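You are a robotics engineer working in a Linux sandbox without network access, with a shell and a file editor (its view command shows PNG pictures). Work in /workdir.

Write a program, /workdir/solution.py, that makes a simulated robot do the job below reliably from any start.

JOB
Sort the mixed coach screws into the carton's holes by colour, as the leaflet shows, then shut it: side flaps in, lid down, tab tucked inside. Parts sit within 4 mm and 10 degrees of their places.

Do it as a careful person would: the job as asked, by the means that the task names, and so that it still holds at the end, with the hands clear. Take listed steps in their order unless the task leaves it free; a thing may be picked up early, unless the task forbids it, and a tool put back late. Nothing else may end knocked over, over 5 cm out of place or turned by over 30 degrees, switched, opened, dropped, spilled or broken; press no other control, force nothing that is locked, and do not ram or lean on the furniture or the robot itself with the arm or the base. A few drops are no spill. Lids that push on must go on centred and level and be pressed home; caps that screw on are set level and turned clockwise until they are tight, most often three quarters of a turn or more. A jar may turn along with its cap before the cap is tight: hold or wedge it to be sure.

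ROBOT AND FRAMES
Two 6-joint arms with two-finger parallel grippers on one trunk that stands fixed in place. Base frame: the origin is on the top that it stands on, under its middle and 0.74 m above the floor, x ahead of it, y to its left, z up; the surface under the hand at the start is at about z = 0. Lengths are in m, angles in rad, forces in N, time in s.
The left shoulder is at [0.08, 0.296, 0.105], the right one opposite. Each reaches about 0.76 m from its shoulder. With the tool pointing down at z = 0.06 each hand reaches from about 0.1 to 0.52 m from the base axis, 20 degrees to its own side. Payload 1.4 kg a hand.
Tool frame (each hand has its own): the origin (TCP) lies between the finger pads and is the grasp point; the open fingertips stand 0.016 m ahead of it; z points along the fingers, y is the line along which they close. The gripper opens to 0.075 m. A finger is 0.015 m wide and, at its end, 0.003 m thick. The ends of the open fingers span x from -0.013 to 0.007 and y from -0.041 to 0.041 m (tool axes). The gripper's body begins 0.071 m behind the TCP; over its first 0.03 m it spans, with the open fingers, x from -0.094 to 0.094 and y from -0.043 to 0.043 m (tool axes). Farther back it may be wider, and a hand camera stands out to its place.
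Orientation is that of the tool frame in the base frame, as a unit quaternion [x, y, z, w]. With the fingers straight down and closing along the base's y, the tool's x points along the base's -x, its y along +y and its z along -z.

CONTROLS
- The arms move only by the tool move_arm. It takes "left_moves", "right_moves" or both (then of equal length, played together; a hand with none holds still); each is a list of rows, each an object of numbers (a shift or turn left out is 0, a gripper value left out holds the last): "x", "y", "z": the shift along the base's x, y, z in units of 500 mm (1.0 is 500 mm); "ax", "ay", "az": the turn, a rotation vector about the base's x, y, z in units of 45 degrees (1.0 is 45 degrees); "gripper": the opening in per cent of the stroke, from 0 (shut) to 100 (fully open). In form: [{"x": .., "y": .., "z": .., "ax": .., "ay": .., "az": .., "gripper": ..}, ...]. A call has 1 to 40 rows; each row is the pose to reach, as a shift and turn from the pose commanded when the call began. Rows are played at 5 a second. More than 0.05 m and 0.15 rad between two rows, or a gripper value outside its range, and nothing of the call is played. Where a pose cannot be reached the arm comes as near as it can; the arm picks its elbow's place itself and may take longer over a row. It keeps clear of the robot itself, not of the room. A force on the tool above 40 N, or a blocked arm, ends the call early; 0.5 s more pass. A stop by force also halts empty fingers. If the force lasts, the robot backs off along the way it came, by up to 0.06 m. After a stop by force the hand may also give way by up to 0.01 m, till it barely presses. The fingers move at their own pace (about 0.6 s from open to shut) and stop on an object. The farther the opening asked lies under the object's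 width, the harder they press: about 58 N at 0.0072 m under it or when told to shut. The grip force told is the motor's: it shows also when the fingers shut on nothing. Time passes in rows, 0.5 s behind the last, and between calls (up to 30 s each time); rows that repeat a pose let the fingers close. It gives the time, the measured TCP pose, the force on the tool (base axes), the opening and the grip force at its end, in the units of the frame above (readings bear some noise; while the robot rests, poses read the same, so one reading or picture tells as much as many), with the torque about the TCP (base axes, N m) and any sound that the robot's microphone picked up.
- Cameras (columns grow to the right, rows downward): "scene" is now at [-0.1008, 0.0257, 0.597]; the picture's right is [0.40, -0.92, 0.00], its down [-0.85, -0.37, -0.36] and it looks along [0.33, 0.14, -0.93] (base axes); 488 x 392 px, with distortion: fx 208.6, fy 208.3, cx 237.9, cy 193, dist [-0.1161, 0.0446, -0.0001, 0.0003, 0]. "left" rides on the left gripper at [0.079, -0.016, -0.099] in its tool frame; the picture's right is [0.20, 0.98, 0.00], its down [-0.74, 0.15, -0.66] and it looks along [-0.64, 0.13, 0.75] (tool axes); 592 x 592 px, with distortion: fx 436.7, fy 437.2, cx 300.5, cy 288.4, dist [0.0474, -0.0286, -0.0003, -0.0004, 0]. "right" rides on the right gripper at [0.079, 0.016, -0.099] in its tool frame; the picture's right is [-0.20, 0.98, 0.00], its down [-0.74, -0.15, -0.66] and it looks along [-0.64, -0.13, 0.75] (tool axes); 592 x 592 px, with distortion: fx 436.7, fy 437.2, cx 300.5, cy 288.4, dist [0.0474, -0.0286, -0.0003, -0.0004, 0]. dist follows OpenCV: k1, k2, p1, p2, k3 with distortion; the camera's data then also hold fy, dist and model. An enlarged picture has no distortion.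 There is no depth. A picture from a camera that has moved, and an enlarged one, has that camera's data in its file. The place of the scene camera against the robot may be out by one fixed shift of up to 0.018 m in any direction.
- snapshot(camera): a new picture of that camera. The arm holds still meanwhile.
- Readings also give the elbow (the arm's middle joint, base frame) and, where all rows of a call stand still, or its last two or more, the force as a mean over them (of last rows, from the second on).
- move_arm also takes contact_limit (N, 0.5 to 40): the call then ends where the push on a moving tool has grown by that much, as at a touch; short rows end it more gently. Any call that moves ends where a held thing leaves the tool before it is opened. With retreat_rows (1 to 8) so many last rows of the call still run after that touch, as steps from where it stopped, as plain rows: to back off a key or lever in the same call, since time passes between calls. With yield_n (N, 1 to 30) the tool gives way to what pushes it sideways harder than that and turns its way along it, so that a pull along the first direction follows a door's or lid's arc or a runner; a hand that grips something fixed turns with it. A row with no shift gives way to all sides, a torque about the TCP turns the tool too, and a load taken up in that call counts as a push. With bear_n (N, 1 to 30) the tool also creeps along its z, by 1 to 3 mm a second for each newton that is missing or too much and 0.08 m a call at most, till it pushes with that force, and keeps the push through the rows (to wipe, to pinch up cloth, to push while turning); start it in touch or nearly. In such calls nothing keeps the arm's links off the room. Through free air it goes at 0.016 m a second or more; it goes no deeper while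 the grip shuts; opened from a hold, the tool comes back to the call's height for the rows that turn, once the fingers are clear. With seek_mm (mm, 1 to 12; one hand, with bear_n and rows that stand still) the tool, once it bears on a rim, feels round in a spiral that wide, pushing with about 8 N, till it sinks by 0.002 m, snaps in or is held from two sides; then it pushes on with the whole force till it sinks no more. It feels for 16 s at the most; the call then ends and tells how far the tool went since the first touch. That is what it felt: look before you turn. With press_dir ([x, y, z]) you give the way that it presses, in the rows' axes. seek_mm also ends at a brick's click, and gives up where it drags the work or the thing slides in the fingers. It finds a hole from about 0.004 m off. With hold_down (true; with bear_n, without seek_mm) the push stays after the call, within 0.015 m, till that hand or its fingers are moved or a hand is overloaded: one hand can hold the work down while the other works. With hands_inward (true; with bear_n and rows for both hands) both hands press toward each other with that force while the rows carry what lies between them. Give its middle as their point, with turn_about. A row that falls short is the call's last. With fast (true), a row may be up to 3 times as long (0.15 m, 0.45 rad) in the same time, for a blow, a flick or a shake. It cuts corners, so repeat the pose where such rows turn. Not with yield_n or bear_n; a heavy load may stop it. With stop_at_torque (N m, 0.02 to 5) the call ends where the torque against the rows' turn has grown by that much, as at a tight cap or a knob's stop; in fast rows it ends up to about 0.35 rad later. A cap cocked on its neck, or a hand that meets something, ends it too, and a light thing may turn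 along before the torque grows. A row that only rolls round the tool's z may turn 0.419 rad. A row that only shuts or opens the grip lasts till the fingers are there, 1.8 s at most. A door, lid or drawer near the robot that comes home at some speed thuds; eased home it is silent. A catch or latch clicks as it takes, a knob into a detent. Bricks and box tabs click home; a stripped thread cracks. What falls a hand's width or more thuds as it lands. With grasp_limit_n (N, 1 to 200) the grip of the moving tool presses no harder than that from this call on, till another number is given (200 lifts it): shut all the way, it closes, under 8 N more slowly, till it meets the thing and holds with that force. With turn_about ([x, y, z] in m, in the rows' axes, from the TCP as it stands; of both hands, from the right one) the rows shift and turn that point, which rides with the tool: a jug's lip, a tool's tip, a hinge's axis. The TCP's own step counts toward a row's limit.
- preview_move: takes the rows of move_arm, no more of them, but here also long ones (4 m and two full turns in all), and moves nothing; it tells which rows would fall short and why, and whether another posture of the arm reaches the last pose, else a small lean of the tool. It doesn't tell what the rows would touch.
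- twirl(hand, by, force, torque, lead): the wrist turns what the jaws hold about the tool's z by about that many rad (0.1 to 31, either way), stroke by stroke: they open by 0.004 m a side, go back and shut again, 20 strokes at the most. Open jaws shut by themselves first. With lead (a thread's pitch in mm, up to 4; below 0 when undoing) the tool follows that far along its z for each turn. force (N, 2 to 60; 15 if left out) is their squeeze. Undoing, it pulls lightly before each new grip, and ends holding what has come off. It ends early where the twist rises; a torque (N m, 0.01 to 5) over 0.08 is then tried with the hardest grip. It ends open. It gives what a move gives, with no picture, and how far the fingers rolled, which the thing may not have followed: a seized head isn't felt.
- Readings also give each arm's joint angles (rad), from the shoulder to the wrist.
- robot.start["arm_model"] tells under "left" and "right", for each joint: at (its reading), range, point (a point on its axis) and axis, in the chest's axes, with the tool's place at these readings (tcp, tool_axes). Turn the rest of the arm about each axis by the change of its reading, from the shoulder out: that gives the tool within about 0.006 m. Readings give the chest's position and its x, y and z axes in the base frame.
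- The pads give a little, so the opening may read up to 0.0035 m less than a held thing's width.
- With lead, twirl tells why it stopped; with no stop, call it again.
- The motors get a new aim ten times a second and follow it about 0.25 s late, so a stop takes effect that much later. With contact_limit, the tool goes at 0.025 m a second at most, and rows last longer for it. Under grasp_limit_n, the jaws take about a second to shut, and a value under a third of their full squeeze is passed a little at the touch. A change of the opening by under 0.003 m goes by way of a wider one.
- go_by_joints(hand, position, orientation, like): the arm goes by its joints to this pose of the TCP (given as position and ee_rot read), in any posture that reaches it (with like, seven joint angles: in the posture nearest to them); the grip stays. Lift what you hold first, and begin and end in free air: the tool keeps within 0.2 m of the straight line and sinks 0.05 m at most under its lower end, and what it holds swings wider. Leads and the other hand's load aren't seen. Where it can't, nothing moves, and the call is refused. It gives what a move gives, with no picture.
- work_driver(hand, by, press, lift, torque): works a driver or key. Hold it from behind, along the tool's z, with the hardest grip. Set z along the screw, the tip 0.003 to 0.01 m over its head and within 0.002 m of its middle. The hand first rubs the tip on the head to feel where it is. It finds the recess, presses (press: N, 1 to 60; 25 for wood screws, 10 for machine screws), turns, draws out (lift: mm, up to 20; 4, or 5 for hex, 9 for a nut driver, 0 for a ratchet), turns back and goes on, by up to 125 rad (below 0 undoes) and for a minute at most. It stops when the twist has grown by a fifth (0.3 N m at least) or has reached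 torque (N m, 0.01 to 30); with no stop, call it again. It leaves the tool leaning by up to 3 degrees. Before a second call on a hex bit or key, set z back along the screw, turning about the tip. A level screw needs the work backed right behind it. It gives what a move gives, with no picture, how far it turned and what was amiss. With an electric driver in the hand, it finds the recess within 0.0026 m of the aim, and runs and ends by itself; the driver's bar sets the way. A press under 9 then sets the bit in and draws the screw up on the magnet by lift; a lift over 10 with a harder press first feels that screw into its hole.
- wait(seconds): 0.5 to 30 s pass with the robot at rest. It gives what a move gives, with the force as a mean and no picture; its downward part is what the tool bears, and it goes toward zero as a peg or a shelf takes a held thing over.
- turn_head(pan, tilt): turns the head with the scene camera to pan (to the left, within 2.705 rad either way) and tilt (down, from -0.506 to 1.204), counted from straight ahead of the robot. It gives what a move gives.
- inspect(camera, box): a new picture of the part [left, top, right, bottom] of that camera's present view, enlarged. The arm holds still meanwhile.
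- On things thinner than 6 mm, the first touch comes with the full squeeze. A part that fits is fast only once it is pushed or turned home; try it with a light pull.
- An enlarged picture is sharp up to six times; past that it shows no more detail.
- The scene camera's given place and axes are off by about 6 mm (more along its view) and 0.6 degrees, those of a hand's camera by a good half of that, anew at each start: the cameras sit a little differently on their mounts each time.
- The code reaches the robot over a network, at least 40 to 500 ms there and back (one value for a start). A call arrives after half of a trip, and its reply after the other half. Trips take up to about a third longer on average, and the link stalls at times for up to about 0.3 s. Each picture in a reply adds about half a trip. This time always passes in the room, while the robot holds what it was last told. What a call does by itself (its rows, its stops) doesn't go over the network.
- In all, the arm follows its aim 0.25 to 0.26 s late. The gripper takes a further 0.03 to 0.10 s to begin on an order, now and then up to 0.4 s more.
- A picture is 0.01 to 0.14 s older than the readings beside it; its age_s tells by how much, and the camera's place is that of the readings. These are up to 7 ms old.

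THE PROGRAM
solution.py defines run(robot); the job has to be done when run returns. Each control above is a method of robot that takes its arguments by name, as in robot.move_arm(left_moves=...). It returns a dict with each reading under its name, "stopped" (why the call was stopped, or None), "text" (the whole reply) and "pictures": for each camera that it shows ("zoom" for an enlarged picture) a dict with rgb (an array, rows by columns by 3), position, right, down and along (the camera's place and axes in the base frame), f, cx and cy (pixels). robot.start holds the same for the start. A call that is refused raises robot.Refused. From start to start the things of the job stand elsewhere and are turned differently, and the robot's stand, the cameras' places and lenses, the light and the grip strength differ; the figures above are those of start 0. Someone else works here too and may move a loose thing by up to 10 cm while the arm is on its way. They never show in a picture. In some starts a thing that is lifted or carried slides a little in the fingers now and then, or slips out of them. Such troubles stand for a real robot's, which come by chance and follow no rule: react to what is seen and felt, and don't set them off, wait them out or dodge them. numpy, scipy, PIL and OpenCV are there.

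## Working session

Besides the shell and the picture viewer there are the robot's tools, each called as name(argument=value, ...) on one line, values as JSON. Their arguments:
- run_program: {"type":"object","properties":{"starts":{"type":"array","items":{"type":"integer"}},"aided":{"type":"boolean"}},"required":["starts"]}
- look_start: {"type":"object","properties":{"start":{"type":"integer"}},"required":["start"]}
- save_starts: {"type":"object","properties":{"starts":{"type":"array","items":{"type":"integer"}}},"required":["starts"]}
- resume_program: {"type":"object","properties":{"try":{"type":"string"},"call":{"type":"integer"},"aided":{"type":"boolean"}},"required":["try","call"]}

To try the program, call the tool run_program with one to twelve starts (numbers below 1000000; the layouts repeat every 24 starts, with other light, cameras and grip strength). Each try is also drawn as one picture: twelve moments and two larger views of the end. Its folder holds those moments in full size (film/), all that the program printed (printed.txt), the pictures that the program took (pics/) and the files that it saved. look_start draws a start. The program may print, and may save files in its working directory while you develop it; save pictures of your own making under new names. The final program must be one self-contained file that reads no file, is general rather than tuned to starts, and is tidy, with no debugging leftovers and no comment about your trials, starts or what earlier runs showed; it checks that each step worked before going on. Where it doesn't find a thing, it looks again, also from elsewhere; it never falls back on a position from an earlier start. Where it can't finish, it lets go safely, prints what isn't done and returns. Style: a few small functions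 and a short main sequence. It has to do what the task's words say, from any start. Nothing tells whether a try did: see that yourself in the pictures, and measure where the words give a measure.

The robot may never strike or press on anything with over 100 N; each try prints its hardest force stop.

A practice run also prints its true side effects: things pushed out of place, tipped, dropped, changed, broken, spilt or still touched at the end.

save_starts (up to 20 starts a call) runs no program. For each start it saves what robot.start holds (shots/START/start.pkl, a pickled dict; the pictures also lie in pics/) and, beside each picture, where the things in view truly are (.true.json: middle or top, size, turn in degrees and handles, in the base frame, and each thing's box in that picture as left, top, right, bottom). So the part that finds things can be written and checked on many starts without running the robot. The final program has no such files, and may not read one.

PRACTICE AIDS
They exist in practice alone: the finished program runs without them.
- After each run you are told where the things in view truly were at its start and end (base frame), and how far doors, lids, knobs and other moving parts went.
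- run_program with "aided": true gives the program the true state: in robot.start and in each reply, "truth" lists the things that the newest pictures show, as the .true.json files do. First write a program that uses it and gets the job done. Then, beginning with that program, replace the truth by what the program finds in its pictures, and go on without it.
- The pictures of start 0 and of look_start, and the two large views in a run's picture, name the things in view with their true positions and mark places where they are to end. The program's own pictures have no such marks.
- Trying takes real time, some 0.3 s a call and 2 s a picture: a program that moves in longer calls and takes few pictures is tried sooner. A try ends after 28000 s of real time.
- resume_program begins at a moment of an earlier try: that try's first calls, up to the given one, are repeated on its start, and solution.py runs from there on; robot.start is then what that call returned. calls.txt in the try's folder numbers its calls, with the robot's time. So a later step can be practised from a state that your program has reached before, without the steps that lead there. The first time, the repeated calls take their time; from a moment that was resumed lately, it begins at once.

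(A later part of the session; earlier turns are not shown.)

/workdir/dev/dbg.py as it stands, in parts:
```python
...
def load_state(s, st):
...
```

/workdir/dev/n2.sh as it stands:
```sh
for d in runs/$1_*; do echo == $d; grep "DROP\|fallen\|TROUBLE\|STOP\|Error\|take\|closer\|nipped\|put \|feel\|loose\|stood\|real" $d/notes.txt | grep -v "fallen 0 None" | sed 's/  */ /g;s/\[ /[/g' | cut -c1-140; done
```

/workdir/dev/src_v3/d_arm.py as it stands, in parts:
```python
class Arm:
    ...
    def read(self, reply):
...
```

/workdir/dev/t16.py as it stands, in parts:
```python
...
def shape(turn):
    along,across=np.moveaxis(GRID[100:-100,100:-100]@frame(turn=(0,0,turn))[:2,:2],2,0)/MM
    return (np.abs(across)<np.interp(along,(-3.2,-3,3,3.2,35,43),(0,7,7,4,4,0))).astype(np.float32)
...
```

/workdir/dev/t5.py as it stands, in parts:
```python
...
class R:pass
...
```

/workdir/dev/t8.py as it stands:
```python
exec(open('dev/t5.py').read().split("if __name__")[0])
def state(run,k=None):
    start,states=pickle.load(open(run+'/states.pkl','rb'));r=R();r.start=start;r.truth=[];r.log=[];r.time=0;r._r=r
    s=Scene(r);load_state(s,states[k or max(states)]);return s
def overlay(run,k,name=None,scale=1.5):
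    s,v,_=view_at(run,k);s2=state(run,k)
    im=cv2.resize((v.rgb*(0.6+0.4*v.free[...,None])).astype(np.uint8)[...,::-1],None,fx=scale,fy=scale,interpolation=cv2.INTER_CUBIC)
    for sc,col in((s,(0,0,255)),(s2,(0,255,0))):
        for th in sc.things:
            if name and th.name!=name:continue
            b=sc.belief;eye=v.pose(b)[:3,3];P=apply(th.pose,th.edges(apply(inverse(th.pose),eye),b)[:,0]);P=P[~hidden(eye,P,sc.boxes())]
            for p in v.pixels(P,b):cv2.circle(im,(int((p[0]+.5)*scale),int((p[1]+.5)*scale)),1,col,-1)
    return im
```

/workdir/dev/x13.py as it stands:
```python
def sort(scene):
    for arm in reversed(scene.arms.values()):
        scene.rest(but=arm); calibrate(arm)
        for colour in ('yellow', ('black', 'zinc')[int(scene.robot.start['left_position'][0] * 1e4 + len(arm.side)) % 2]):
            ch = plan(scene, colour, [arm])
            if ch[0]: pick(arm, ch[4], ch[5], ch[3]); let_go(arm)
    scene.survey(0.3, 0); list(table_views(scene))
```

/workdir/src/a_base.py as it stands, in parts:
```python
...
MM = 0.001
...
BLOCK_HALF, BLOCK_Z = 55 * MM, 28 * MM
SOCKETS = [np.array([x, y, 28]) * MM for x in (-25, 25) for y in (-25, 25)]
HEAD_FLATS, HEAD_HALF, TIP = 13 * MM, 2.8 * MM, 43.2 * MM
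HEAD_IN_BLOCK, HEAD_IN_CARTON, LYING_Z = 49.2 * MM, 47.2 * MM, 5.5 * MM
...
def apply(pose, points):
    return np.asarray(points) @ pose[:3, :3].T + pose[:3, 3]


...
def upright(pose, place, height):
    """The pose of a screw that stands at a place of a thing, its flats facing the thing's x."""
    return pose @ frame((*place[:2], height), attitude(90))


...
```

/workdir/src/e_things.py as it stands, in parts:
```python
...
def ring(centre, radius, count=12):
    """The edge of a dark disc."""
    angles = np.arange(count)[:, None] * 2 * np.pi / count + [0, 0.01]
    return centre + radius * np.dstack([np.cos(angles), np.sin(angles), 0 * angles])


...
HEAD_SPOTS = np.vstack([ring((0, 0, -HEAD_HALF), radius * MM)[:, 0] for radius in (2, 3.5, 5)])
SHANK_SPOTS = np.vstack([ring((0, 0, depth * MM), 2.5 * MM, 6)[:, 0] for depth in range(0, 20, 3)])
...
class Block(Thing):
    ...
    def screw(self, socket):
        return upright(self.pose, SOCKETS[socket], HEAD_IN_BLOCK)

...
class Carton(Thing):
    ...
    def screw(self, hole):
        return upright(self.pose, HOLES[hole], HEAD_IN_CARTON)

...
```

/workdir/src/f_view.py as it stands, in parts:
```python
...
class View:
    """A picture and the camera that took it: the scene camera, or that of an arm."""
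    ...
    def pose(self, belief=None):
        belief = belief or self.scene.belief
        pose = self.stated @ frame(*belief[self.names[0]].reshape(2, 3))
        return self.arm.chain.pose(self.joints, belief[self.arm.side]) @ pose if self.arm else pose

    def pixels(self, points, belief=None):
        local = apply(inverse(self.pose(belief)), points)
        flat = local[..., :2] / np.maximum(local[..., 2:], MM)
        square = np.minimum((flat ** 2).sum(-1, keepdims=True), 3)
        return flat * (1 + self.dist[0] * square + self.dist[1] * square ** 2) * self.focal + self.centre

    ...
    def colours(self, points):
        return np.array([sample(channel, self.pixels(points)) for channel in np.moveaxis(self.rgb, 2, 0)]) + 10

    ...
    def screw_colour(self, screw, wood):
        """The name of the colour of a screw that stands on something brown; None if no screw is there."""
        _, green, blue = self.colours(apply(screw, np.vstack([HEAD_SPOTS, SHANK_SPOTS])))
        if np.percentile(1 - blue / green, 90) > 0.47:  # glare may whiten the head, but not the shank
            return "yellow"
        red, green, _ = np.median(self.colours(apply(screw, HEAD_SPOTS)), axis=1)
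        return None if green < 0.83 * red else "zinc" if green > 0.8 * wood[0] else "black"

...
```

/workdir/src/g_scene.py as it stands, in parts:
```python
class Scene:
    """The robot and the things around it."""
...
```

```bash
cd /workdir; bash dev/n2.sh 058
```

```text
== runs/058_start105
#13 t9 fallen 0 0
#38 t75 DROP at [298.08 245.62 57.64]
#38 t75 TROUBLE let go for practice
#52 t80 fallen 0.99 [324.62 224.96 5.5 ] y[323 235 6] t84
#61 t138 fallen left 0.641 [138.55 245.99 5.5 ] y[323 235 6] t84
#63 t145 fallen left 1.07 [323.18 222.49 5.5 ] y[323 235 6] t84
#70 t166 fallen right 0.261 [137.9 78.78 5.5 ] y[323 235 6] t84
#72 t172 fallen right 0.429 [186.12 98.61 5.5 ] y[323 235 6] t84
#72 t172 TROUBLE not every screw is to be seen
#86 t181 fallen 0.99 [324.7 224.55 5.5 ] y[323 235 6] t84
#95 t240 fallen left 0.744 [218.82 216.46 5.5 ] y[323 235 6] t84
#97 t247 fallen left 1.07 [324.42 222.91 5.5 ] y[323 235 6] t84
#104 t268 fallen right 0.541 [238.85 121.51 5.5 ] y[323 235 6] t84
#106 t273 fallen right 0.348 [174.07 65.31 5.5 ] y[323 235 6] t84
#106 t273 TROUBLE not every screw is to be seen
#122 t284 fallen 0.838 [325.72 227.7 5.5 ] y[323 235 6] t84
#131 t342 fallen left 0.99 [327.01 226.56 5.5 ] y[323 235 6] t84
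#133 t347 fallen left 1.1 [322.59 220. 5.5 ] y[323 235 6] t84
#140 t367 fallen right 0.404 [143.13 68.6 5.5 ] y[323 235 6] t84
#142 t373 fallen right 0.361 [209.35 152.41 5.5 ] y[323 235 6] t84
#142 t373 TROUBLE not every screw is to be seen
real 695 s cpu 242
== runs/058_start109
#13 t10 fallen 0 0
#39 t85 DROP at [301.12 239.35 65.9 ]
#39 t85 TROUBLE let go for practice
#53 t90 fallen 2 [290.69 268. 5.5 ] y[312 243 5] t86
#56 t90 take left [115 -20] -1.22e-16 [0. 0. 12.]
#62 t154 closer 2.05 [0.01 4.15 -0.2 0.03 0.24 42.82]
#62 t154 take left [110 -20] -1.22e-16 [0. 0. 12.]
#68 t172 closer 2.01 [0.01 0.17 -0.09 0.01 0.21 43.11]
#74 t186 nipped 0.0136 [-0.35 0. 13.85] y[313 243 5] t86
#75 t190 put first block 7 [-45 55] [-0.13 0.13 -0.98]
#86 t209 feel [0 0] [-1.7 -0.2 6. ] [2.52 -0.8 12.19]
#92 t216 feel [3 0] [-2.1 1.1 7. ] [3.39 -0.31 12.52]
#98 t224 feel [-3 0] [-1.3 0.1 6.6] [0.98 0.06 12.28]
#104 t231 feel [0 3] [-1.2 1.1 4.3] [2.99 1.67 12.03]
#110 t239 feel [0 -3] [0.9 -0.8 0.7] [2.09 -1.3 3.92]
#111 t240 loose 0.0146 [282.7 392.71 42.61] 10.9 y[293 387 40] t12
#112 t243 stood 0.0143 [0.5 0.6 0.2]
#122 t251 fallen 1.08 [275.28 395.23 33.5 ]
#212 t462 DROP at [212.84 -36.16 65.6 ]
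#212 t462 TROUBLE let go for practice
#226 t466 fallen 2.03 [192.78 2.86 5.5 ] y[208 -19 5] t86
#229 t466 take left [-63.8 10] 0 [23.64 0. 7.83]
#235 t529 closer 0.484 [-35.71 -97.61 109.23 -35.69 -102.17 152.18]
#242 t545 nipped 0.0063 [23.77 0. 8.26] y[207 -19 6] t86
#243 t548 put first block 3 [95.7 10] [-0.1 0.99 -0.07]
#252 t569 loose 0.0068 [253.57 393.2 44.35] 86 y[267 385 46] t86
#253 t571 stood 0.0068 [0.1 -0.8 0.3] y[268 385 38] t86
#263 t578 fallen 1.64 [255.11 371.61 33.5 ] y[269 386 33] t86
#263 t578 take left [-90 -20] -1.22e-16 [0. 0. 12.]
#269 t619 closer 1.95 [-0.18 -2. 2.52 -0.16 1.76 45.56]
#269 t619 take left [-85 -20] -1.22e-16 [0. 0. 12.]
#275 t635 closer 1.98 [-0.04 -0.51 0.5 -0.04 -0.45 43.7 ]
#278 t646 nipped 0.0132 [-0.11 0. 13.33] y[269 388 33] t85
#279 t649 put second block 7 [-135 55] [0.13 0.13 -0.98]
#290 t668 feel [0 0] [-1. -0.6 0. ] [-1.01 -0.67 2.41]
#291 t669 loose 0.0145 [172.2 -107.65 42.41] 10.8 y[178 -111 43] t10
#292 t672 stood 0.0144 [-0.2 0.1 0.2]
#302 t681 fallen 0.717 [166.95 -105.58 33.5 ]
real 1144 s cpu 286
== runs/058_start112
#13 t11 fallen 0 0
#38 t81 DROP at [232.53 304.59 57.98]
#38 t81 TROUBLE let go for practice
#53 t88 fallen 1.79 [254.76 336.21 5.5 ] y[249 317 5] t86
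#56 t88 take left [80 -20] -1.22e-16 [0. 0. 12.]
#62 t149 closer 1.98 [-0.24 1.52 3.39 -0.24 1.31 46.59]
#62 t149 take left [80 -20] -1.22e-16 [0. 0. 12.]
#68 t165 closer 2 [-0.05 -0.95 0.78 -0.05 -1.07 43.98]
#74 t180 nipped 0.0134 [0.22 0. 18.09] y[251 316 6] t85
#75 t183 put second block 7 [105 55] [0.05 -0.18 -0.98]
#83 t196 feel [0 0] [-0.1 0. 1. ] [-0.59 3.28 4.56]
#84 t197 loose 0.0143 [113.01 465.4 41.42] 10.2 y[113 462 41] t5
#85 t199 stood 0.0143 [0.5 -0.7 2.9] y[113 459 34] t9
#95 t207 fallen 0.823 [124.31 476.18 33.5 ]
#193 t420 DROP at [172.35 25.43 64.13]
#193 t420 TROUBLE let go for practice
#207 t428 fallen 2.1 [154.08 55.07 5.5 ] y[165 44 5] t86
#210 t428 take left [-45 -10] 0 [31.51 0. 17.56]
#216 t489 closer 2.12 [-0. -0.8 0.05 -0. -0.68 43.25]
#222 t503 nipped 0.0062 [32.28 0. 18.99] y[165 45 5] t86
#223 t506 put second block 3 [-59.5 -10] [0.51 -0.86 -0.07]
 STOP stopped in row 11 (left hand): the held thing left the tool; the commanded pose is now the measured one
#226 t514 TROUBLE the screw slipped out of the fingers
#240 t520 fallen 2.03 [201.35 -22.86 5.5 ] y[213 -35 5] t86
#243 t520 take right [134 -4.69] -1.22e-16 [0. 0. 12.]
#249 t583 closer 2.06 [0.05 -0.56 -0.72 0.05 -0.59 42.48]
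#254 t596 nipped 0.0118 [0.05 0. 15.45] y[215 -35 6] t81
#255 t598 put first block 7 [-15 55] [-0.42 0.11 -0.9 ]
#266 t618 feel [0 0] [0.1 -0.2 1. ] [2.69 -0.64 2.79]
#267 t619 loose 0.0125 [224.57 -118.43 41.53] 25.1 y[218 -115 40] t20
#268 t622 stood 0.0126 [1.4 0.2 1. ]
#278 t629 fallen 0.659 [238.63 -122.15 33.5 ]
real 1084 s cpu 297
== runs/058_start78
#13 t8 fallen 0 0
#39 t71 DROP at [290.54 315.05 67.77]
#39 t71 TROUBLE let go for practice
#53 t76 fallen 1.82 [281.56 344.9 5.5 ] y[303 324 5] t86
#56 t76 take left [-60 25] 0 [21.75 0. 1.86]
#62 t132 closer 1.08 [-0.06 3.63 0.81 -0.06 3.74 44.01]
#69 t145 nipped 0.0063 [22.51 0. 2.08] y[301 323 5] t86
#70 t148 put first block 3 [-30.2 25] [0.86 -0.5 -0.07]
#80 t161 loose 0.0067 [202.01 394.55 43.75] 85.9 y[212 393 45] t85
#81 t163 stood 0.0067 [-0.5 -0.3 0. ] y[212 393 36] t86
#91 t169 fallen 1.38 [186.56 408.75 33.5 ] y[212 393 33] t86
#91 t169 take left [145 -20] -1.22e-16 [0. 0. 12.]
#97 t205 closer 1.92 [-0.09 -2.65 1.23 -0.08 0.89 44.28]
#97 t205 take left [150 -20] -1.22e-16 [0. 0. 12.]
#103 t221 closer 1.93 [0.07 0.27 -1.01 0.07 0.31 42.19]
#108 t232 nipped 0.0132 [-0.37 0. 12.48] y[213 393 33] t85
#109 t235 put first block 7 [45 55] [-0.13 -0.13 -0.98]
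#116 t248 feel [0 0] [0.8 -0.1 0.1] [-0.5 0.53 0.52]
#117 t249 loose 0.0142 [235.21 350.96 39.85] 10.8 y[244 346 41] t9
#118 t251 stood 0.0142 [0.3 2. 1.1] y[242 345 34] t1
#128 t256 fallen 0.968 [227.66 346.16 33.5 ]
#218 t436 DROP at [162.01 35.4 60.34]
#218 t436 TROUBLE let go for practice
#232 t441 fallen 1.08 [163.65 45.6 5.5 ] y[171 36 19] t37
#241 t500 fallen left 0.457 [242.84 246.9 5.5 ] y[171 36 19] t37
#243 t507 fallen left 0.227 [307.87 111.29 5.5 ] y[171 36 19] t37
#250 t526 fallen right 0.786 [164.7 46.41 5.5 ] y[171 36 19] t37
#252 t532 fallen right 0.671 [166.71 45.2 5.5 ] y[171 36 19] t37
#252 t532 TROUBLE not every screw is to be seen
#266 t541 fallen 1.11 [163.6 45.76 5.5 ] y[171 36 19] t37
#269 t541 take left [-82 10.3] 0.375 [0. 0. 12.]
#275 t619 closer 0.305 [-34.62 -28.3 93.63 -30.11 9.03 72.37]
#282 t634 nipped 0 [-4.52 0. 19.2 ] y[192 27 5] t84
#283 t635 TROUBLE the fingers did not get the fallen screw
#299 t644 fallen 1.9 [198.53 15.87 5.5 ] y[195 27 5] t84
#302 t644 take left [-45 10] -1.22e-16 [-31.51 0. 17.56]
#308 t701 closer 1.75 [-0.15 1.34 2.17 -0.14 -2.32 45.21]
#308 t701 take left [-50 10] -1.22e-16 [-31.51 0. 17.56]
#314 t713 closer 1.79 [0.05 -0.27 -0.76 0.05 -0.26 42.44]
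#321 t728 nipped 0.0063 [-30.2 0. 15.97] y[196 27 6] t85
#322 t731 put first block 3 [60.1 10] [-0.5 -0.86 -0.07]
#332 t747 loose 0.0067 [236.41 405.1 43.96] 86.1 y[248 403 45] t86
#333 t748 stood 0.0067 [1.8 0.5 0.4] y[249 403 37] t85
#343 t756 fallen 1.86 [249.07 422.09 33.5 ] y[250 402 33] t86
#343 t756 take left [60 -5] -1.22e-16 [0. 0. 12.]
#349 t787 closer 1.69 [0.1 0. -1.39 0.1 -0.01 41.81]
#356 t798 nipped 0.0135 [-0.75 0. 11.76] y[249 402 33] t85
#357 t801 put second block 7 [-45 55] [-0.31 0.31 -0.9 ]
#365 t815 feel [0 0] [-1. -1.7 0.4] [2.75 -2.11 6.21]
#370 t820 feel [3 0] [-0.4 -0.3 3.5] [4.7 -3.06 9.16]
#376 t826 feel [-3 0] [0.4 -1.2 2.8] [1.96 -1.42 2.77]
#377 t827 loose 0.0145 [174.21 -20.42 40.65] 25.4 y[184 -22 41] t25
#378 t830 stood 0.0144 [0.6 -0.7 2.2]
#388 t836 fallen 0.532 [160.45 -16.43 33.5 ]
#397 t866 fallen left 0.697 [265.28 233.96 5.5 ]
#399 t871 fallen left 0.29 [305.07 111.12 5.5 ]
#406 t890 fallen right 0.292 [152.57 16.84 33.5 ]
#408 t895 fallen right 0.247 [228.55 122.47 5.5 ]
#408 t895 TROUBLE not every screw is to be seen
real 1506 s cpu 482
```

```bash
cd /workdir; tail -32 runs/058_start78/notes.txt | cut -c1-200; ls runs/058_start78/pics | tail -22; ls runs/058_start105/pics | sed -n 15,60p | tr '\n' ' '; cat dev/zs.py dev/sheet2.py
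```

```text
#301 t644 colours {0: 'zinc', 2: 'zinc', 3: 'black'}
#302 t644 filled 3 0.0654
#302 t644 take left [-45 10] -1.22e-16 [-31.51   0.    17.56]
#308 t701 closer 1.75 [-0.15  1.34  2.17 -0.14 -2.32 45.21]
#308 t701 take left [-50 10] -1.22e-16 [-31.51   0.    17.56]
#314 t713 closer 1.79 [ 0.05 -0.27 -0.76  0.05 -0.26 42.44]
#320 t726 down [-0.3 -0.2  3.2] [ 0.92 -1.08  0.64] y[195  27   5] t84
#321 t728 nipped 0.0063 [-30.2    0.    15.97] y[196  27   6] t85
#322 t731 put first block 3 [60.1 10] [-0.5  -0.86 -0.07]
#332 t747 loose 0.0067 [236.41 405.1   43.96] 86.1 y[248 403  45] t86
#333 t748 stood 0.0067 [1.8 0.5 0.4] y[249 403  37] t85
#343 t756 fallen 1.86 [249.07 422.09  33.5 ] y[250 402  33] t86
#343 t756 take left [60 -5] -1.22e-16 [ 0.  0. 12.]
#349 t787 closer 1.69 [ 0.1   0.   -1.39  0.1  -0.01 41.81]
#355 t797 down [-0.3  0.7  0.5] [-1.13 -0.27 -0.17] y[250 402  33] t86
#356 t798 nipped 0.0135 [-0.75  0.   11.76] y[249 402  33] t85
#357 t801 put second block 7 [-45 55] [-0.31  0.31 -0.9 ]
#365 t815 feel [0 0] [-1.  -1.7  0.4] [ 2.75 -2.11  6.21]
#370 t820 feel [3 0] [-0.4 -0.3  3.5] [ 4.7  -3.06  9.16]
#376 t826 feel [-3 0] [ 0.4 -1.2  2.8] [ 1.96 -1.42  2.77]
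#377 t827 loose 0.0145 [174.21 -20.42  40.65] 25.4 y[184 -22  41] t25
#378 t830 stood 0.0144 [ 0.6 -0.7  2.2]
#388 t836 fallen 0.532 [160.45 -16.43  33.5 ]
#389 t836 colours {1: 'zinc', 2: 'black'}
#390 t836 colours {0: 'zinc', 1: 'zinc', 2: 'zinc', 3: 'black'}
#391 t836 filled 3 0.0656
#397 t866 fallen left 0.697 [265.28 233.96   5.5 ]
#399 t871 fallen left 0.29 [305.07 111.12   5.5 ]
#406 t890 fallen right 0.292 [152.57  16.84  33.5 ]
#408 t895 fallen right 0.247 [228.55 122.47   5.5 ]
#408 t895 TROUBLE not every screw is to be seen
real 1506 s cpu 482
446_left.json
446_left.png
448_left.json
448_left.png
451_right.json
451_right.png
453_right.json
453_right.png
455_right.json
455_right.png
457_right.json
457_right.png
463_scene.json
463_scene.png
464_zoom.json
464_zoom.png
465_zoom.json
465_zoom.png
466_zoom.json
466_zoom.png
467_zoom.json
467_zoom.png
010_scene.json 010_scene.png 011_zoom.json 011_zoom.png 012_zoom.json 012_zoom.png 014_zoom.json 014_zoom.png 015_zoom.json 015_zoom.png 017_zoom.json 017_zoom.png 018_zoom.json 018_zoom.png 019_zoom.json 019_zoom.png 022_right.json 022_right.png 024_right.json 024_right.png 028_left.json 028_left.png 031_left.json 031_left.png 035_left.json 035_left.png 038_left.json 038_left.png 052_scene.json 052_scene.png 053_zoom.json 053_zoom.png 054_zoom.json 054_zoom.png 056_zoom.json 056_zoom.png 058_zoom.json 058_zoom.png 059_zoom.json 059_zoom.png 061_zoom.json 061_zoom.png 062_zoom.json 062_zoom.png 064_zoom.json 064_zoom.png # montage of pictures by call number: zs.py run:call ...
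exec(open('dev/t8.py').read())
from PIL import Image
ims=[]
for a in sys.argv[1:]:
    run,k=a.split(':');run=glob.glob('runs/'+run+'*')[0]
    _,log=pickle.load(open(run+'/log.pkl','rb'));_,st=pickle.load(open(run+'/states.pkl','rb'));k=int(k)-min(st)
    while not log[k-1][2].get('pictures'):k-=1
    ims.append(cv2.resize(list(log[k-1][2]['pictures'].values())[0]['rgb'],(488,392)))
while len(ims)%3:ims.append(ims[0]*0)
Image.fromarray(np.vstack([np.hstack(ims[i:i+3]) for i in range(0,len(ims),3)])).save('/tmp/a.png')
import sys,glob
from PIL import Image
fs=sys.argv[2:];w=int(sys.argv[1]);ims=[Image.open(f).convert('RGB') for f in fs]
ims=[i.resize((w,int(i.height*w/i.width))) for i in ims];n=min(len(ims),max(1,1500//w));h=max(i.height for i in ims)
S=Image.new('RGB',(n*w,h*((len(ims)+n-1)//n)))
for k,i in enumerate(ims):S.paste(i,(k%n*w,k//n*h))
S.save('/tmp/a.png')
```

```bash
cd /workdir; python3 dev/zs.py 058_start78:389 058_start78:390 058_start105:48 058_start105:49 058_start105:50 058_start105:63
```

```text
(no output)
```

View /tmp/a.png

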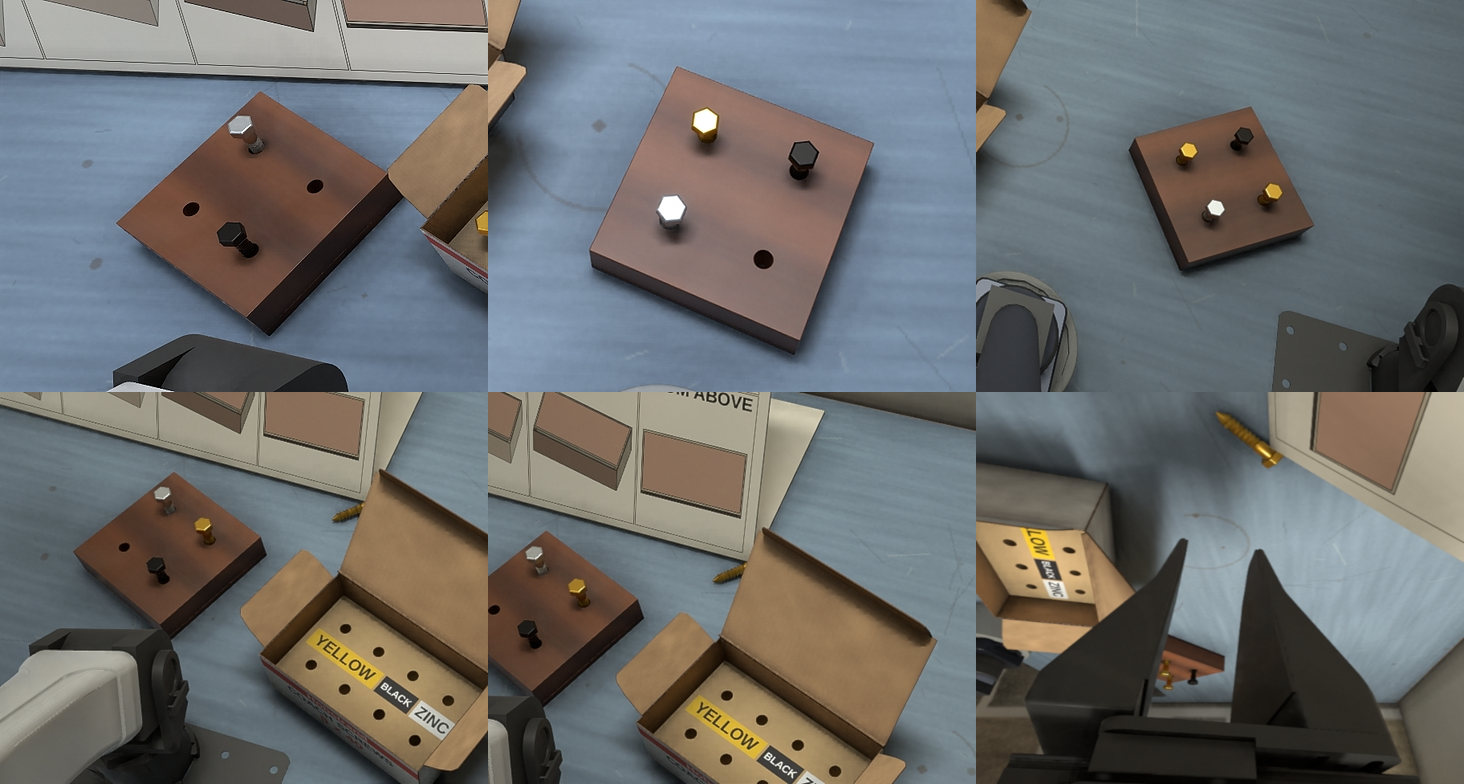

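```bash
cd /workdir; cat dev/t8.py; grep -l "screw_colour" dev/t*.py; ls runs | sed 's/_start.*//' | uniq -c | tr '\n' ' '; ls runs/*/log.pkl | wc -l; du -sh runs; df -h /workdir | tail -1
```

```text
exec(open('dev/t5.py').read().split("if __name__")[0])
def state(run,k=None):
    start,states=pickle.load(open(run+'/states.pkl','rb'));r=R();r.start=start;r.truth=[];r.log=[];r.time=0;r._r=r
    s=Scene(r);load_state(s,states[k or max(states)]);return s
def overlay(run,k,name=None,scale=1.5):
    s,v,_=view_at(run,k);s2=state(run,k)
    im=cv2.resize((v.rgb*(0.6+0.4*v.free[...,None])).astype(np.uint8)[...,::-1],None,fx=scale,fy=scale,interpolation=cv2.INTER_CUBIC)
    for sc,col in((s,(0,0,255)),(s2,(0,255,0))):
        for th in sc.things:
            if name and th.name!=name:continue
            b=sc.belief;eye=v.pose(b)[:3,3];P=apply(th.pose,th.edges(apply(inverse(th.pose),eye),b)[:,0]);P=P[~hidden(eye,P,sc.boxes())]
            for p in v.pixels(P,b):cv2.circle(im,(int((p[0]+.5)*scale),int((p[1]+.5)*scale)),1,col,-1)
    return im
      1 002       1 004       1 005       1 006       1 007       1 008       1 009       2 010       3 011       1 012       1 013       1 014       1 015       3 016       1 017       1 018       1 019       1 020       1 021       1 022       1 023       1 024       1 025       1 026       1 027       1 028       1 029       1 030       1 031       1 032       1 033       6 034       1 035      12 036       1 037      12 038      12 039       6 040      12 041       3 042       4 043       1 044       4 045      12 046       4 047       6 048       4 049       4 050       4 051      12 052       2 053      12 054       3 055       5 056       4 057       4 058 117
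13G	runs
/dev/vda        252G   15G   68G  18% /
```

```bash
cd /workdir; cat dev/t5.py; for r in runs/*; do [ -f $r/states.pkl ] && echo -n "$(basename $r):$(grep -c colours $r/notes.txt) "; done | tr ' ' '\n' | grep -v ':0$' | tr '\n' ' '
```

```text
# rectify the lid from logged pictures
import sys,pickle,glob
import numpy as np
exec(''.join(open(f).read() for f in sorted(glob.glob('src/*.py')))+open('dev/dbg.py').read().replace("open('notes.txt', 'w')","sys.stdout"))
class R:pass
def view_at(run,k):
    start,states=pickle.load(open(run+'/states.pkl','rb'));_,log=pickle.load(open(run+'/log.pkl','rb'))
    base=min(states);r=R();r.start=start;r.truth=[];r.log=[];r.time=0;r._r=r
    s=Scene(r);load_state(s,states[k-1]);name,kw,rep=log[k-1-base];pic=list(rep['pictures'].values())[0]
    return s,View(s,pic,s.arms.get(kw['camera'])),rep
def pics(run):
    start,states=pickle.load(open(run+'/states.pkl','rb'));_,log=pickle.load(open(run+'/log.pkl','rb'))
    return [(min(states)+i+1,e[0],e[1]['camera']) for i,e in enumerate(log) if e[0] in('snapshot','inspect')]
if __name__=='__main__':
    run='runs/029_start1';print(pics(run));out=[]
    for k,_,_ in pics(run)[:3]:
        s,v,_=view_at(run,k)
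        g=np.dstack(np.meshgrid(np.arange(-90,90,.25),np.arange(55,-55,-.25),[58.5]))*MM
        px=v.pixels(apply(s.carton.pose,g));im=np.dstack([sample(v.rgb[...,c],px) for c in (2,1,0)]).astype(np.uint8).copy()
        for x in range(-80,81,10):
            for y in range(-50,51,10):cv2.circle(im,((x+90)*4,(55-y)*4),1,(0,255,0),-1)
        out.append(im)
    cv2.imwrite('dev/v2.png',np.vstack(out[1:]))
017_start1:2 034_start0:2 034_start2:2 034_start3:2 034_start4:2 034_start5:2 034_start6:2 036_start24:2 036_start26:2 036_start27:2 036_start29:2 036_start30:2 036_start31:2 036_start32:2 036_start33:2 036_start34:2 036_start35:2 036_start36:2 036_start37:2 038_start26:4 038_start27:2 038_start29:2 038_start30:2 038_start33:2 038_start38:2 038_start39:14 038_start40:4 038_start41:4 038_start42:2 038_start49:2 038_start52:24 039_start43:2 039_start44:2 039_start45:2 039_start46:2 039_start47:2 039_start48:4 039_start50:2 039_start51:2 039_start53:2 039_start54:2 039_start55:2 039_start56:2 040_start57:2 040_start58:2 040_start59:2 040_start60:2 040_start61:2 040_start62:2 042_start75:28 042_start76:28 042_start77:28 043_start75:2 043_start76:2 043_start77:8 043_start78:4 045_start75:2 045_start76:2 045_start77:8 045_start78:2 047_start75:6 047_start76:10 047_start79:10 047_start81:12 048_start75:12 048_start76:12 048_start80:4 048_start82:4 048_start83:4 048_start84:4 049_start85:22 049_start86:6 049_start87:14 049_start88:8 050_start85:4 050_start86:4 050_start87:24 050_start88:24 051_start77:6 051_start78:6 051_start86:12 051_start89:8 053_start85:2 053_start89:2 055_start105:4 055_start109:2 055_start112:2 056_start105:2 056_start109:2 056_start112:2 056_start75:2 056_start78:2 057_start105:26 057_start109:10 057_start112:30 057_start78:36 058_start105:8 058_start109:10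 058_start112:12 058_start78:14 
```

```bash
cd /workdir; cat > dev/t37.py <<'E'
# dataset of block zooms with true colours
exec(open('dev/t8.py').read())
import os,re
data=[]
for run in sorted(glob.glob('runs/0[3-5]*')):
    if not os.path.exists(run+'/states.pkl') or not os.path.exists(run+'/log.pkl'):continue
    ks=[(int(m.group(1)),m.group(2)) for m in re.finditer(r'#(\d+) t\d+ colours (.*)',open(run+'/notes.txt').read())]
    if not ks:continue
    start,states=pickle.load(open(run+'/states.pkl','rb'));_,log=pickle.load(open(run+'/log.pkl','rb'));base=min(states)
    for n,(k,said) in enumerate(ks[:12]):
        name,kw,rep=log[k-1-base]
        if name!='inspect':continue
        r=R();r.start=start;r.truth=[];r.log=[];r.time=0;r._r=r
        s=Scene(r)
        try: load_state(s,states[k-1])
        except Exception as e: continue
        v=View(s,rep['pictures']['zoom']);b=s.blocks[n%2];tr=rep.get('truth')
        lab=None
        if tr:
            sc=[t for t in tr if t['name'].endswith('coach screw')]
            if any(t.get('tilt',0)>10 and np.linalg.norm(np.array(t['centre'][:2])-b.pose[:2,3])<.08 for t in sc):continue
            lab=[next((t['name'].split()[0] for t in sc if np.linalg.norm(np.array(t['centre'][:2])-b.screw(i)[:2,3])<.012),None) for i in range(4)]
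        v.scene=None;data.append((run,k,said,lab,start if 0 else None,v.rgb.astype(np.uint8),v.pose.__func__(type('X',(),dict(scene=s,stated=v.stated,names=v.names,arm=None))()),v.focal,v.centre,b.pose))
pickle.dump(data,open('/tmp/blocks.pkl','wb'));print(len(data),sum(d[3] is not None for d in data))
E
time python3 dev/t37.py
```

```text
356 356
real	0m33.670s
user	0m10.917s
sys	0m5.850s
```

```bash
cd /workdir; cat > dev/t38.py <<'E'
exec(open('dev/t8.py').read())
data=pickle.load(open('/tmp/blocks.pkl','rb'))
class V(View):
    def __init__(s,rgb,pose,focal,centre): s.rgb,s._p,s.focal,s.centre,s.dist=rgb.astype(np.float32),pose,focal,centre,(0,0)
    def pose(s,belief=None):return s._p
rows=[];crops=[]
for run,k,said,lab,_,rgb,pose,focal,centre,bp in data:
    v=V(rgb,pose,focal,centre)
    wood=np.median(v.colours(apply(bp,ring((0,0,BLOCK_Z),45*MM,24)[:,0])),axis=1)
    for i in range(4):
        sc=upright(bp,SOCKETS[i],HEAD_IN_BLOCK)
        rows.append((run,k,i,lab[i],v,sc,wood,bp))
def crop(v,sc):
    p=v.pixels(sc[:3,3]).astype(int);im=np.pad(v.rgb,((50,50),(50,50),(0,0)))[p[1]+10:p[1]+90,p[0]+10:p[0]+90]
    return im.astype(np.uint8) if im.shape[:2]==(80,80) else np.zeros((80,80,3),np.uint8)
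def sheet(cs):
    from PIL import Image
    while len(cs)%14:cs.append(np.zeros((80,80,3),np.uint8))
    Image.fromarray(np.vstack([np.hstack(cs[i:i+14]) for i in range(0,len(cs),14)])).save('/tmp/a.png')
if len(sys.argv)==1:
  bad=[r for r in rows if r[4].screw_colour(r[5],r[6])!=r[3]]
  print(Counter(r[3] for r in rows),len(bad))
  print(Counter((r[0][5:],r[3],r[4].screw_colour(r[5],r[6])) for r in bad))
  sheet([crop(r[4],r[5]) for r in bad])
E
python3 dev/t38.py
```

```text
Counter({None: 605, 'yellow': 352, 'zinc': 240, 'black': 227}) 346
Counter({('050_start87', None, 'zinc'): 10, ('049_start87', None, 'zinc'): 9, ('049_start87', None, 'yellow'): 8, ('049_start87', None, 'black'): 7, ('050_start87', None, 'yellow'): 5, ('057_start109', None, 'yellow'): 5, ('057_start109', None, 'zinc'): 5, ('057_start109', None, 'black'): 5, ('058_start109', None, 'yellow'): 5, ('058_start109', None, 'zinc'): 5, ('058_start109', None, 'black'): 5, ('034_start3', None, 'yellow'): 4, ('034_start4', None, 'yellow'): 4, ('034_start5', None, 'yellow'): 4, ('036_start30', None, 'yellow'): 4, ('036_start35', None, 'yellow'): 4, ('038_start30', None, 'yellow'): 4, ('038_start39', None, 'yellow'): 4, ('039_start43', None, 'yellow'): 4, ('039_start53', None, 'yellow'): 4, ('039_start54', None, 'yellow'): 4, ('039_start55', None, 'yellow'): 4, ('040_start58', None, 'yellow'): 4, ('040_start62', None, 'yellow'): 4, ('048_start75', None, 'yellow'): 4, ('048_start84', None, 'yellow'): 4, ('049_start88', None, 'yellow'): 4, ('050_start87', None, 'black'): 4, ('050_start88', None, 'yellow'): 4, ('051_start78', None, 'yellow'): 4, ('051_start89', None, 'yellow'): 4, ('053_start89', None, 'yellow'): 4, ('056_start75', None, 'yellow'): 4, ('056_start78', None, 'yellow'): 4, ('057_start78', None, 'yellow'):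 4, ('058_start78', None, 'yellow'): 4, ('058_start78', None, 'zinc'): 4, ('036_start24', None, 'yellow'): 3, ('040_start59', None, 'yellow'): 3, ('058_start78', None, 'black'): 3, ('034_start3', None, 'zinc'): 2, ('034_start3', None, 'black'): 2, ('034_start4', None, 'zinc'): 2, ('034_start4', None, 'black'): 2, ('034_start5', None, 'zinc'): 2, ('034_start5', None, 'black'): 2, ('036_start24', None, 'zinc'): 2, ('036_start24', None, 'black'): 2, ('036_start30', None, 'zinc'): 2, ('036_start30', None, 'black'): 2, ('036_start31', None, 'yellow'): 2, ('036_start32', None, 'yellow'): 2, ('036_start35', None, 'zinc'): 2, ('036_start35', None, 'black'): 2, ('038_start30', None, 'zinc'): 2, ('038_start30', None, 'black'): 2, ('038_start38', None, 'yellow'): 2, ('038_start39', None, 'zinc'): 2, ('038_start39', None, 'black'): 2, ('038_start42', None, 'yellow'): 2, ('038_start49', None, 'yellow'): 2, ('039_start43', None, 'zinc'): 2, ('039_start43', None, 'black'): 2, ('039_start45', None, 'yellow'): 2, ('039_start53', None, 'zinc'): 2, ('039_start53', None, 'black'): 2, ('039_start54', None, 'zinc'): 2, ('039_start54', None, 'black'): 2, ('039_start55', None, 'zinc'): 2, ('039_start55', None, 'black'): 2, ('040_start57', None, 'yellow'): 2, ('040_start58', None, 'zinc'): 2, ('040_start58', None, 'black'): 2, ('040_start59', None, 'black'): 2, ('040_start62', None, 'zinc'): 2, ('040_start62', None, 'black'): 2, ('048_start75', None, 'zinc'): 2, ('048_start75', None, 'black'): 2, ('048_start82', None, 'yellow'): 2, ('048_start83', None, 'yellow'): 2, ('048_start84', None, 'zinc'): 2, ('048_start84', None, 'black'): 2, ('049_start85', None, 'zinc'): 2, ('049_start86', None, 'yellow'): 2, ('049_start88', None, 'zinc'): 2, ('049_start88', None, 'black'): 2, ('050_start86', None, 'yellow'):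 2, ('050_start88', None, 'zinc'): 2, ('050_start88', None, 'black'): 2, ('051_start78', None, 'zinc'): 2, ('051_start78', None, 'black'): 2, ('051_start86', None, 'yellow'): 2, ('051_start89', None, 'zinc'): 2, ('051_start89', None, 'black'): 2, ('053_start89', None, 'zinc'): 2, ('053_start89', None, 'black'): 2, ('055_start109', None, 'yellow'): 2, ('056_start109', None, 'yellow'): 2, ('056_start75', None, 'zinc'): 2, ('056_start75', None, 'black'): 2, ('056_start78', None, 'zinc'): 2, ('056_start78', None, 'black'): 2, ('057_start78', None, 'zinc'): 2, ('057_start78', None, 'black'): 2, ('036_start31', None, 'zinc'): 1, ('036_start31', None, 'black'): 1, ('036_start32', None, 'black'): 1, ('038_start38', None, 'zinc'): 1, ('038_start38', None, 'black'): 1, ('038_start42', None, 'zinc'): 1, ('038_start42', None, 'black'): 1, ('038_start49', None, 'zinc'): 1, ('038_start49', None, 'black'): 1, ('039_start45', None, 'zinc'): 1, ('039_start45', None, 'black'): 1, ('040_start57', None, 'black'): 1, ('040_start57', None, 'zinc'): 1, ('040_start59', None, 'zinc'): 1, ('048_start76', None, 'yellow'): 1, ('048_start82', None, 'zinc'): 1, ('048_start83', None, 'zinc'): 1, ('048_start83', None, 'black'): 1, ('049_start85', None, 'black'): 1, ('049_start86', None, 'zinc'): 1, ('049_start86', None, 'black'): 1, ('050_start86', None, 'zinc'): 1, ('050_start86', None, 'black'): 1, ('051_start86', None, 'zinc'): 1, ('051_start86', None, 'black'): 1, ('055_start109', None, 'zinc'): 1, ('055_start109', None, 'black'): 1, ('055_start112', None, 'zinc'): 1, ('055_start112', None, 'yellow'): 1, ('055_start112', None, 'black'): 1, ('056_start109', None, 'zinc'): 1, ('056_start109', None, 'black'): 1, ('057_start112', None, 'black'): 1, ('058_start105', None, 'yellow'): 1, ('058_start105',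 None, 'black'): 1, ('058_start112', None, 'black'): 1})
```

View /tmp/a.png

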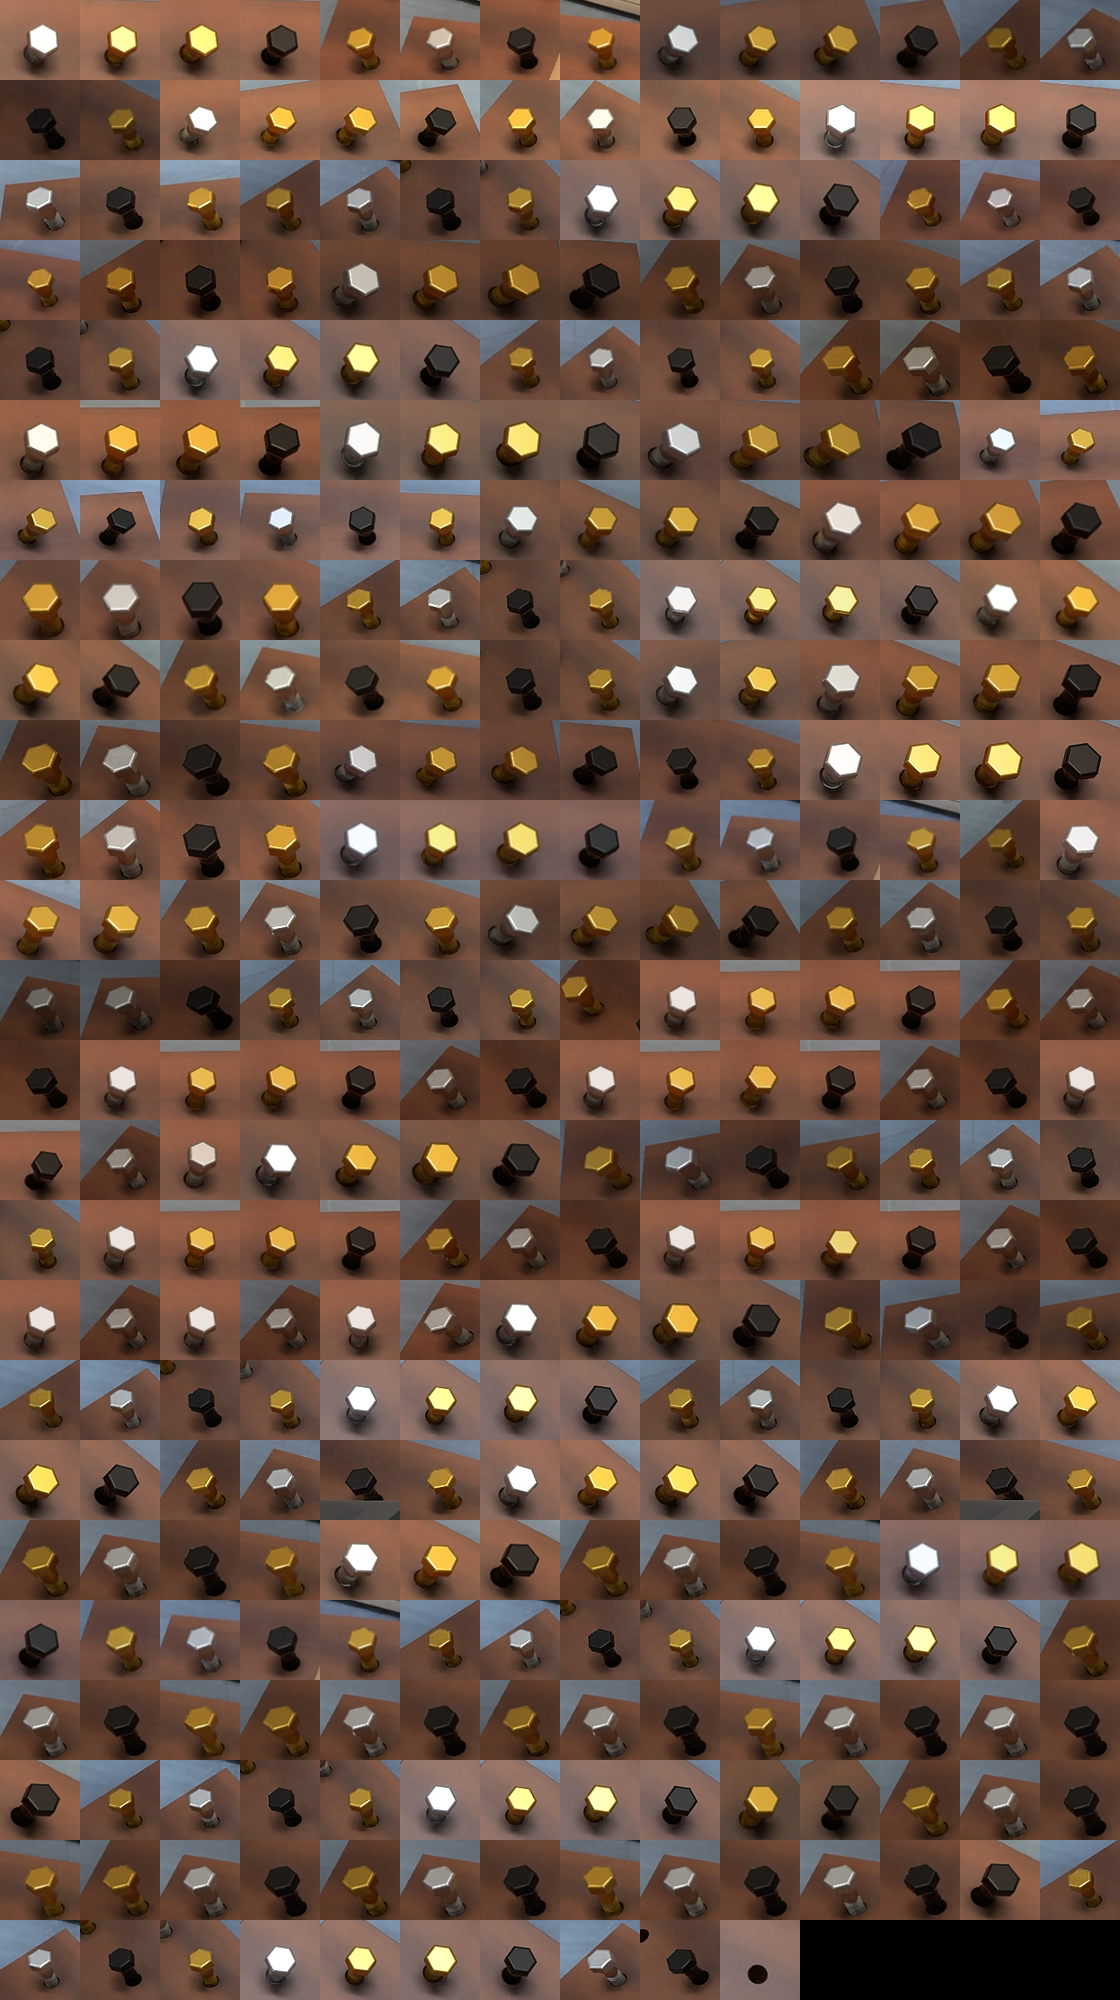

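```bash
cd /workdir; cat > dev/t39.py <<'E'
import sys;sys.argv.append('x');exec(open('dev/t38.py').read())
RIM=np.vstack([ring((0,0,d*MM),6.5*MM,24)[:,0] for d in (-2,0,2)])
ARO=ring((0,0,-HEAD_HALF),12*MM,24)[:,0]
F=[]
for run,k,i,lab,v,sc,wood,bp in rows:
    c=v.screw_colour(sc,wood)
    if '058_start78' in run and k==390 and i==2:c='yellow' if lab=='yellow' else c
    _,g,b=v.colours(apply(sc,np.vstack([HEAD_SPOTS,SHANK_SPOTS])));y0=np.percentile(1-b/g,90)
    _,g,b=v.colours(apply(sc,np.vstack([HEAD_SPOTS,SHANK_SPOTS,RIM])));y1=np.percentile(1-b/g,90)
    h=np.median(v.colours(apply(sc,HEAD_SPOTS)),axis=1);a=np.median(v.colours(apply(sc,ARO)),axis=1)
    F.append((c or 'none',y0,y1,h[1]/h[0],(h[1]/h[0])/(a[1]/a[0]),np.log(h[1]/a[1]),h[1]/wood[0],(h[1]/h[0])/(wood[1]/wood[0]),run[5:],k,i))
names='y0 y1 g/r rel_local bright_local g/wood rel_wood'.split()
for j,n in enumerate(names,1):
    print(n)
    for c in ('yellow','zinc','black','none'):
        x=np.sort([f[j] for f in F if f[0]==c]);print('  %-6s'%c,len(x),x[:4],x[-4:])
print([f for f in F if '058_start78' in f[-3] and f[-2]==390])
E
python3 dev/t39.py | sed 's/np.float[0-9]*//g'
```

```text
y0
  yellow 508 [0.49 0.52 0.52 0.52] [0.73 0.73 0.74 0.75]
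  zinc   338 [-0.01 -0.01 -0.01 -0.01] [0.34 0.34 0.35 0.35]
  black  319 [0.08 0.09 0.1  0.1 ] [0.31 0.32 0.32 0.32]
  none   259 [0.11 0.12 0.12 0.12] [0.38 0.39 0.4  0.4 ]
y1
  yellow 508 [0.57 0.57 0.58 0.58] [0.75 0.75 0.76 0.76]
  zinc   338 [-0.01 -0.01 -0.01 -0.01] [0.32 0.32 0.32 0.33]
  black  319 [0.13 0.13 0.14 0.14] [0.32 0.34 0.35 0.35]
  none   259 [0.11 0.12 0.12 0.13] [0.32 0.32 0.32 0.32]
g/r
  yellow 508 [0.64 0.71 0.71 0.72] [1. 1. 1. 1.]
  zinc   338 [0.84 0.92 0.93 0.93] [1.04 1.04 1.05 1.05]
  black  319 [0.86 0.86 0.86 0.86] [1. 1. 1. 1.]
  none   259 [0.61 0.61 0.61 0.61] [0.81 0.81 0.81 0.82]
rel_local
  yellow 508 [0.99 1.   1.   1.  ] [1.34 1.37 1.39 1.43]
  zinc   338 [1.01 1.17 1.17 1.18] [1.47 1.48 1.48 1.49]
  black  319 [1.21 1.21 1.22 1.22] [1.36 1.36 1.37 1.37]
  none   259 [0.92 0.92 0.92 0.93] [1.07 1.07 1.07 1.08]
bright_local
  yellow 508 [-0.02  0.34  0.35  0.35] [0.89 0.89 0.91 0.97]
  zinc   338 [-0.    0.67  0.68  0.69] [1.14 1.14 1.14 1.14]
  black  319 [-0.96 -0.81 -0.8  -0.78] [-0.41 -0.41 -0.4  -0.4 ]
  none   259 [-0.15 -0.15 -0.14 -0.14] [0.04 0.04 0.04 0.04]
g/wood
  yellow 508 [0.58 0.94 0.95 0.96] [1.91 1.91 1.98 2.13]
  zinc   338 [0.82 1.37 1.39 1.39] [2.2  2.24 2.25 2.27]
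  black  319 [0.29 0.29 0.3  0.32] [0.5  0.5  0.5  0.51]
  none   259 [0.53 0.53 0.53 0.53] [0.83 0.83 0.84 0.85]
rel_wood
  yellow 508 [0.94 0.95 0.96 0.96] [1.3  1.35 1.36 1.37]
  zinc   338 [1.   1.19 1.19 1.2 ] [1.49 1.49 1.5  1.51]
  black  319 [1.17 1.18 1.18 1.18] [1.39 1.39 1.4  1.4 ]
  none   259 [0.9  0.92 0.92 0.92] [1.09 1.09 1.09 1.09]
[]
```

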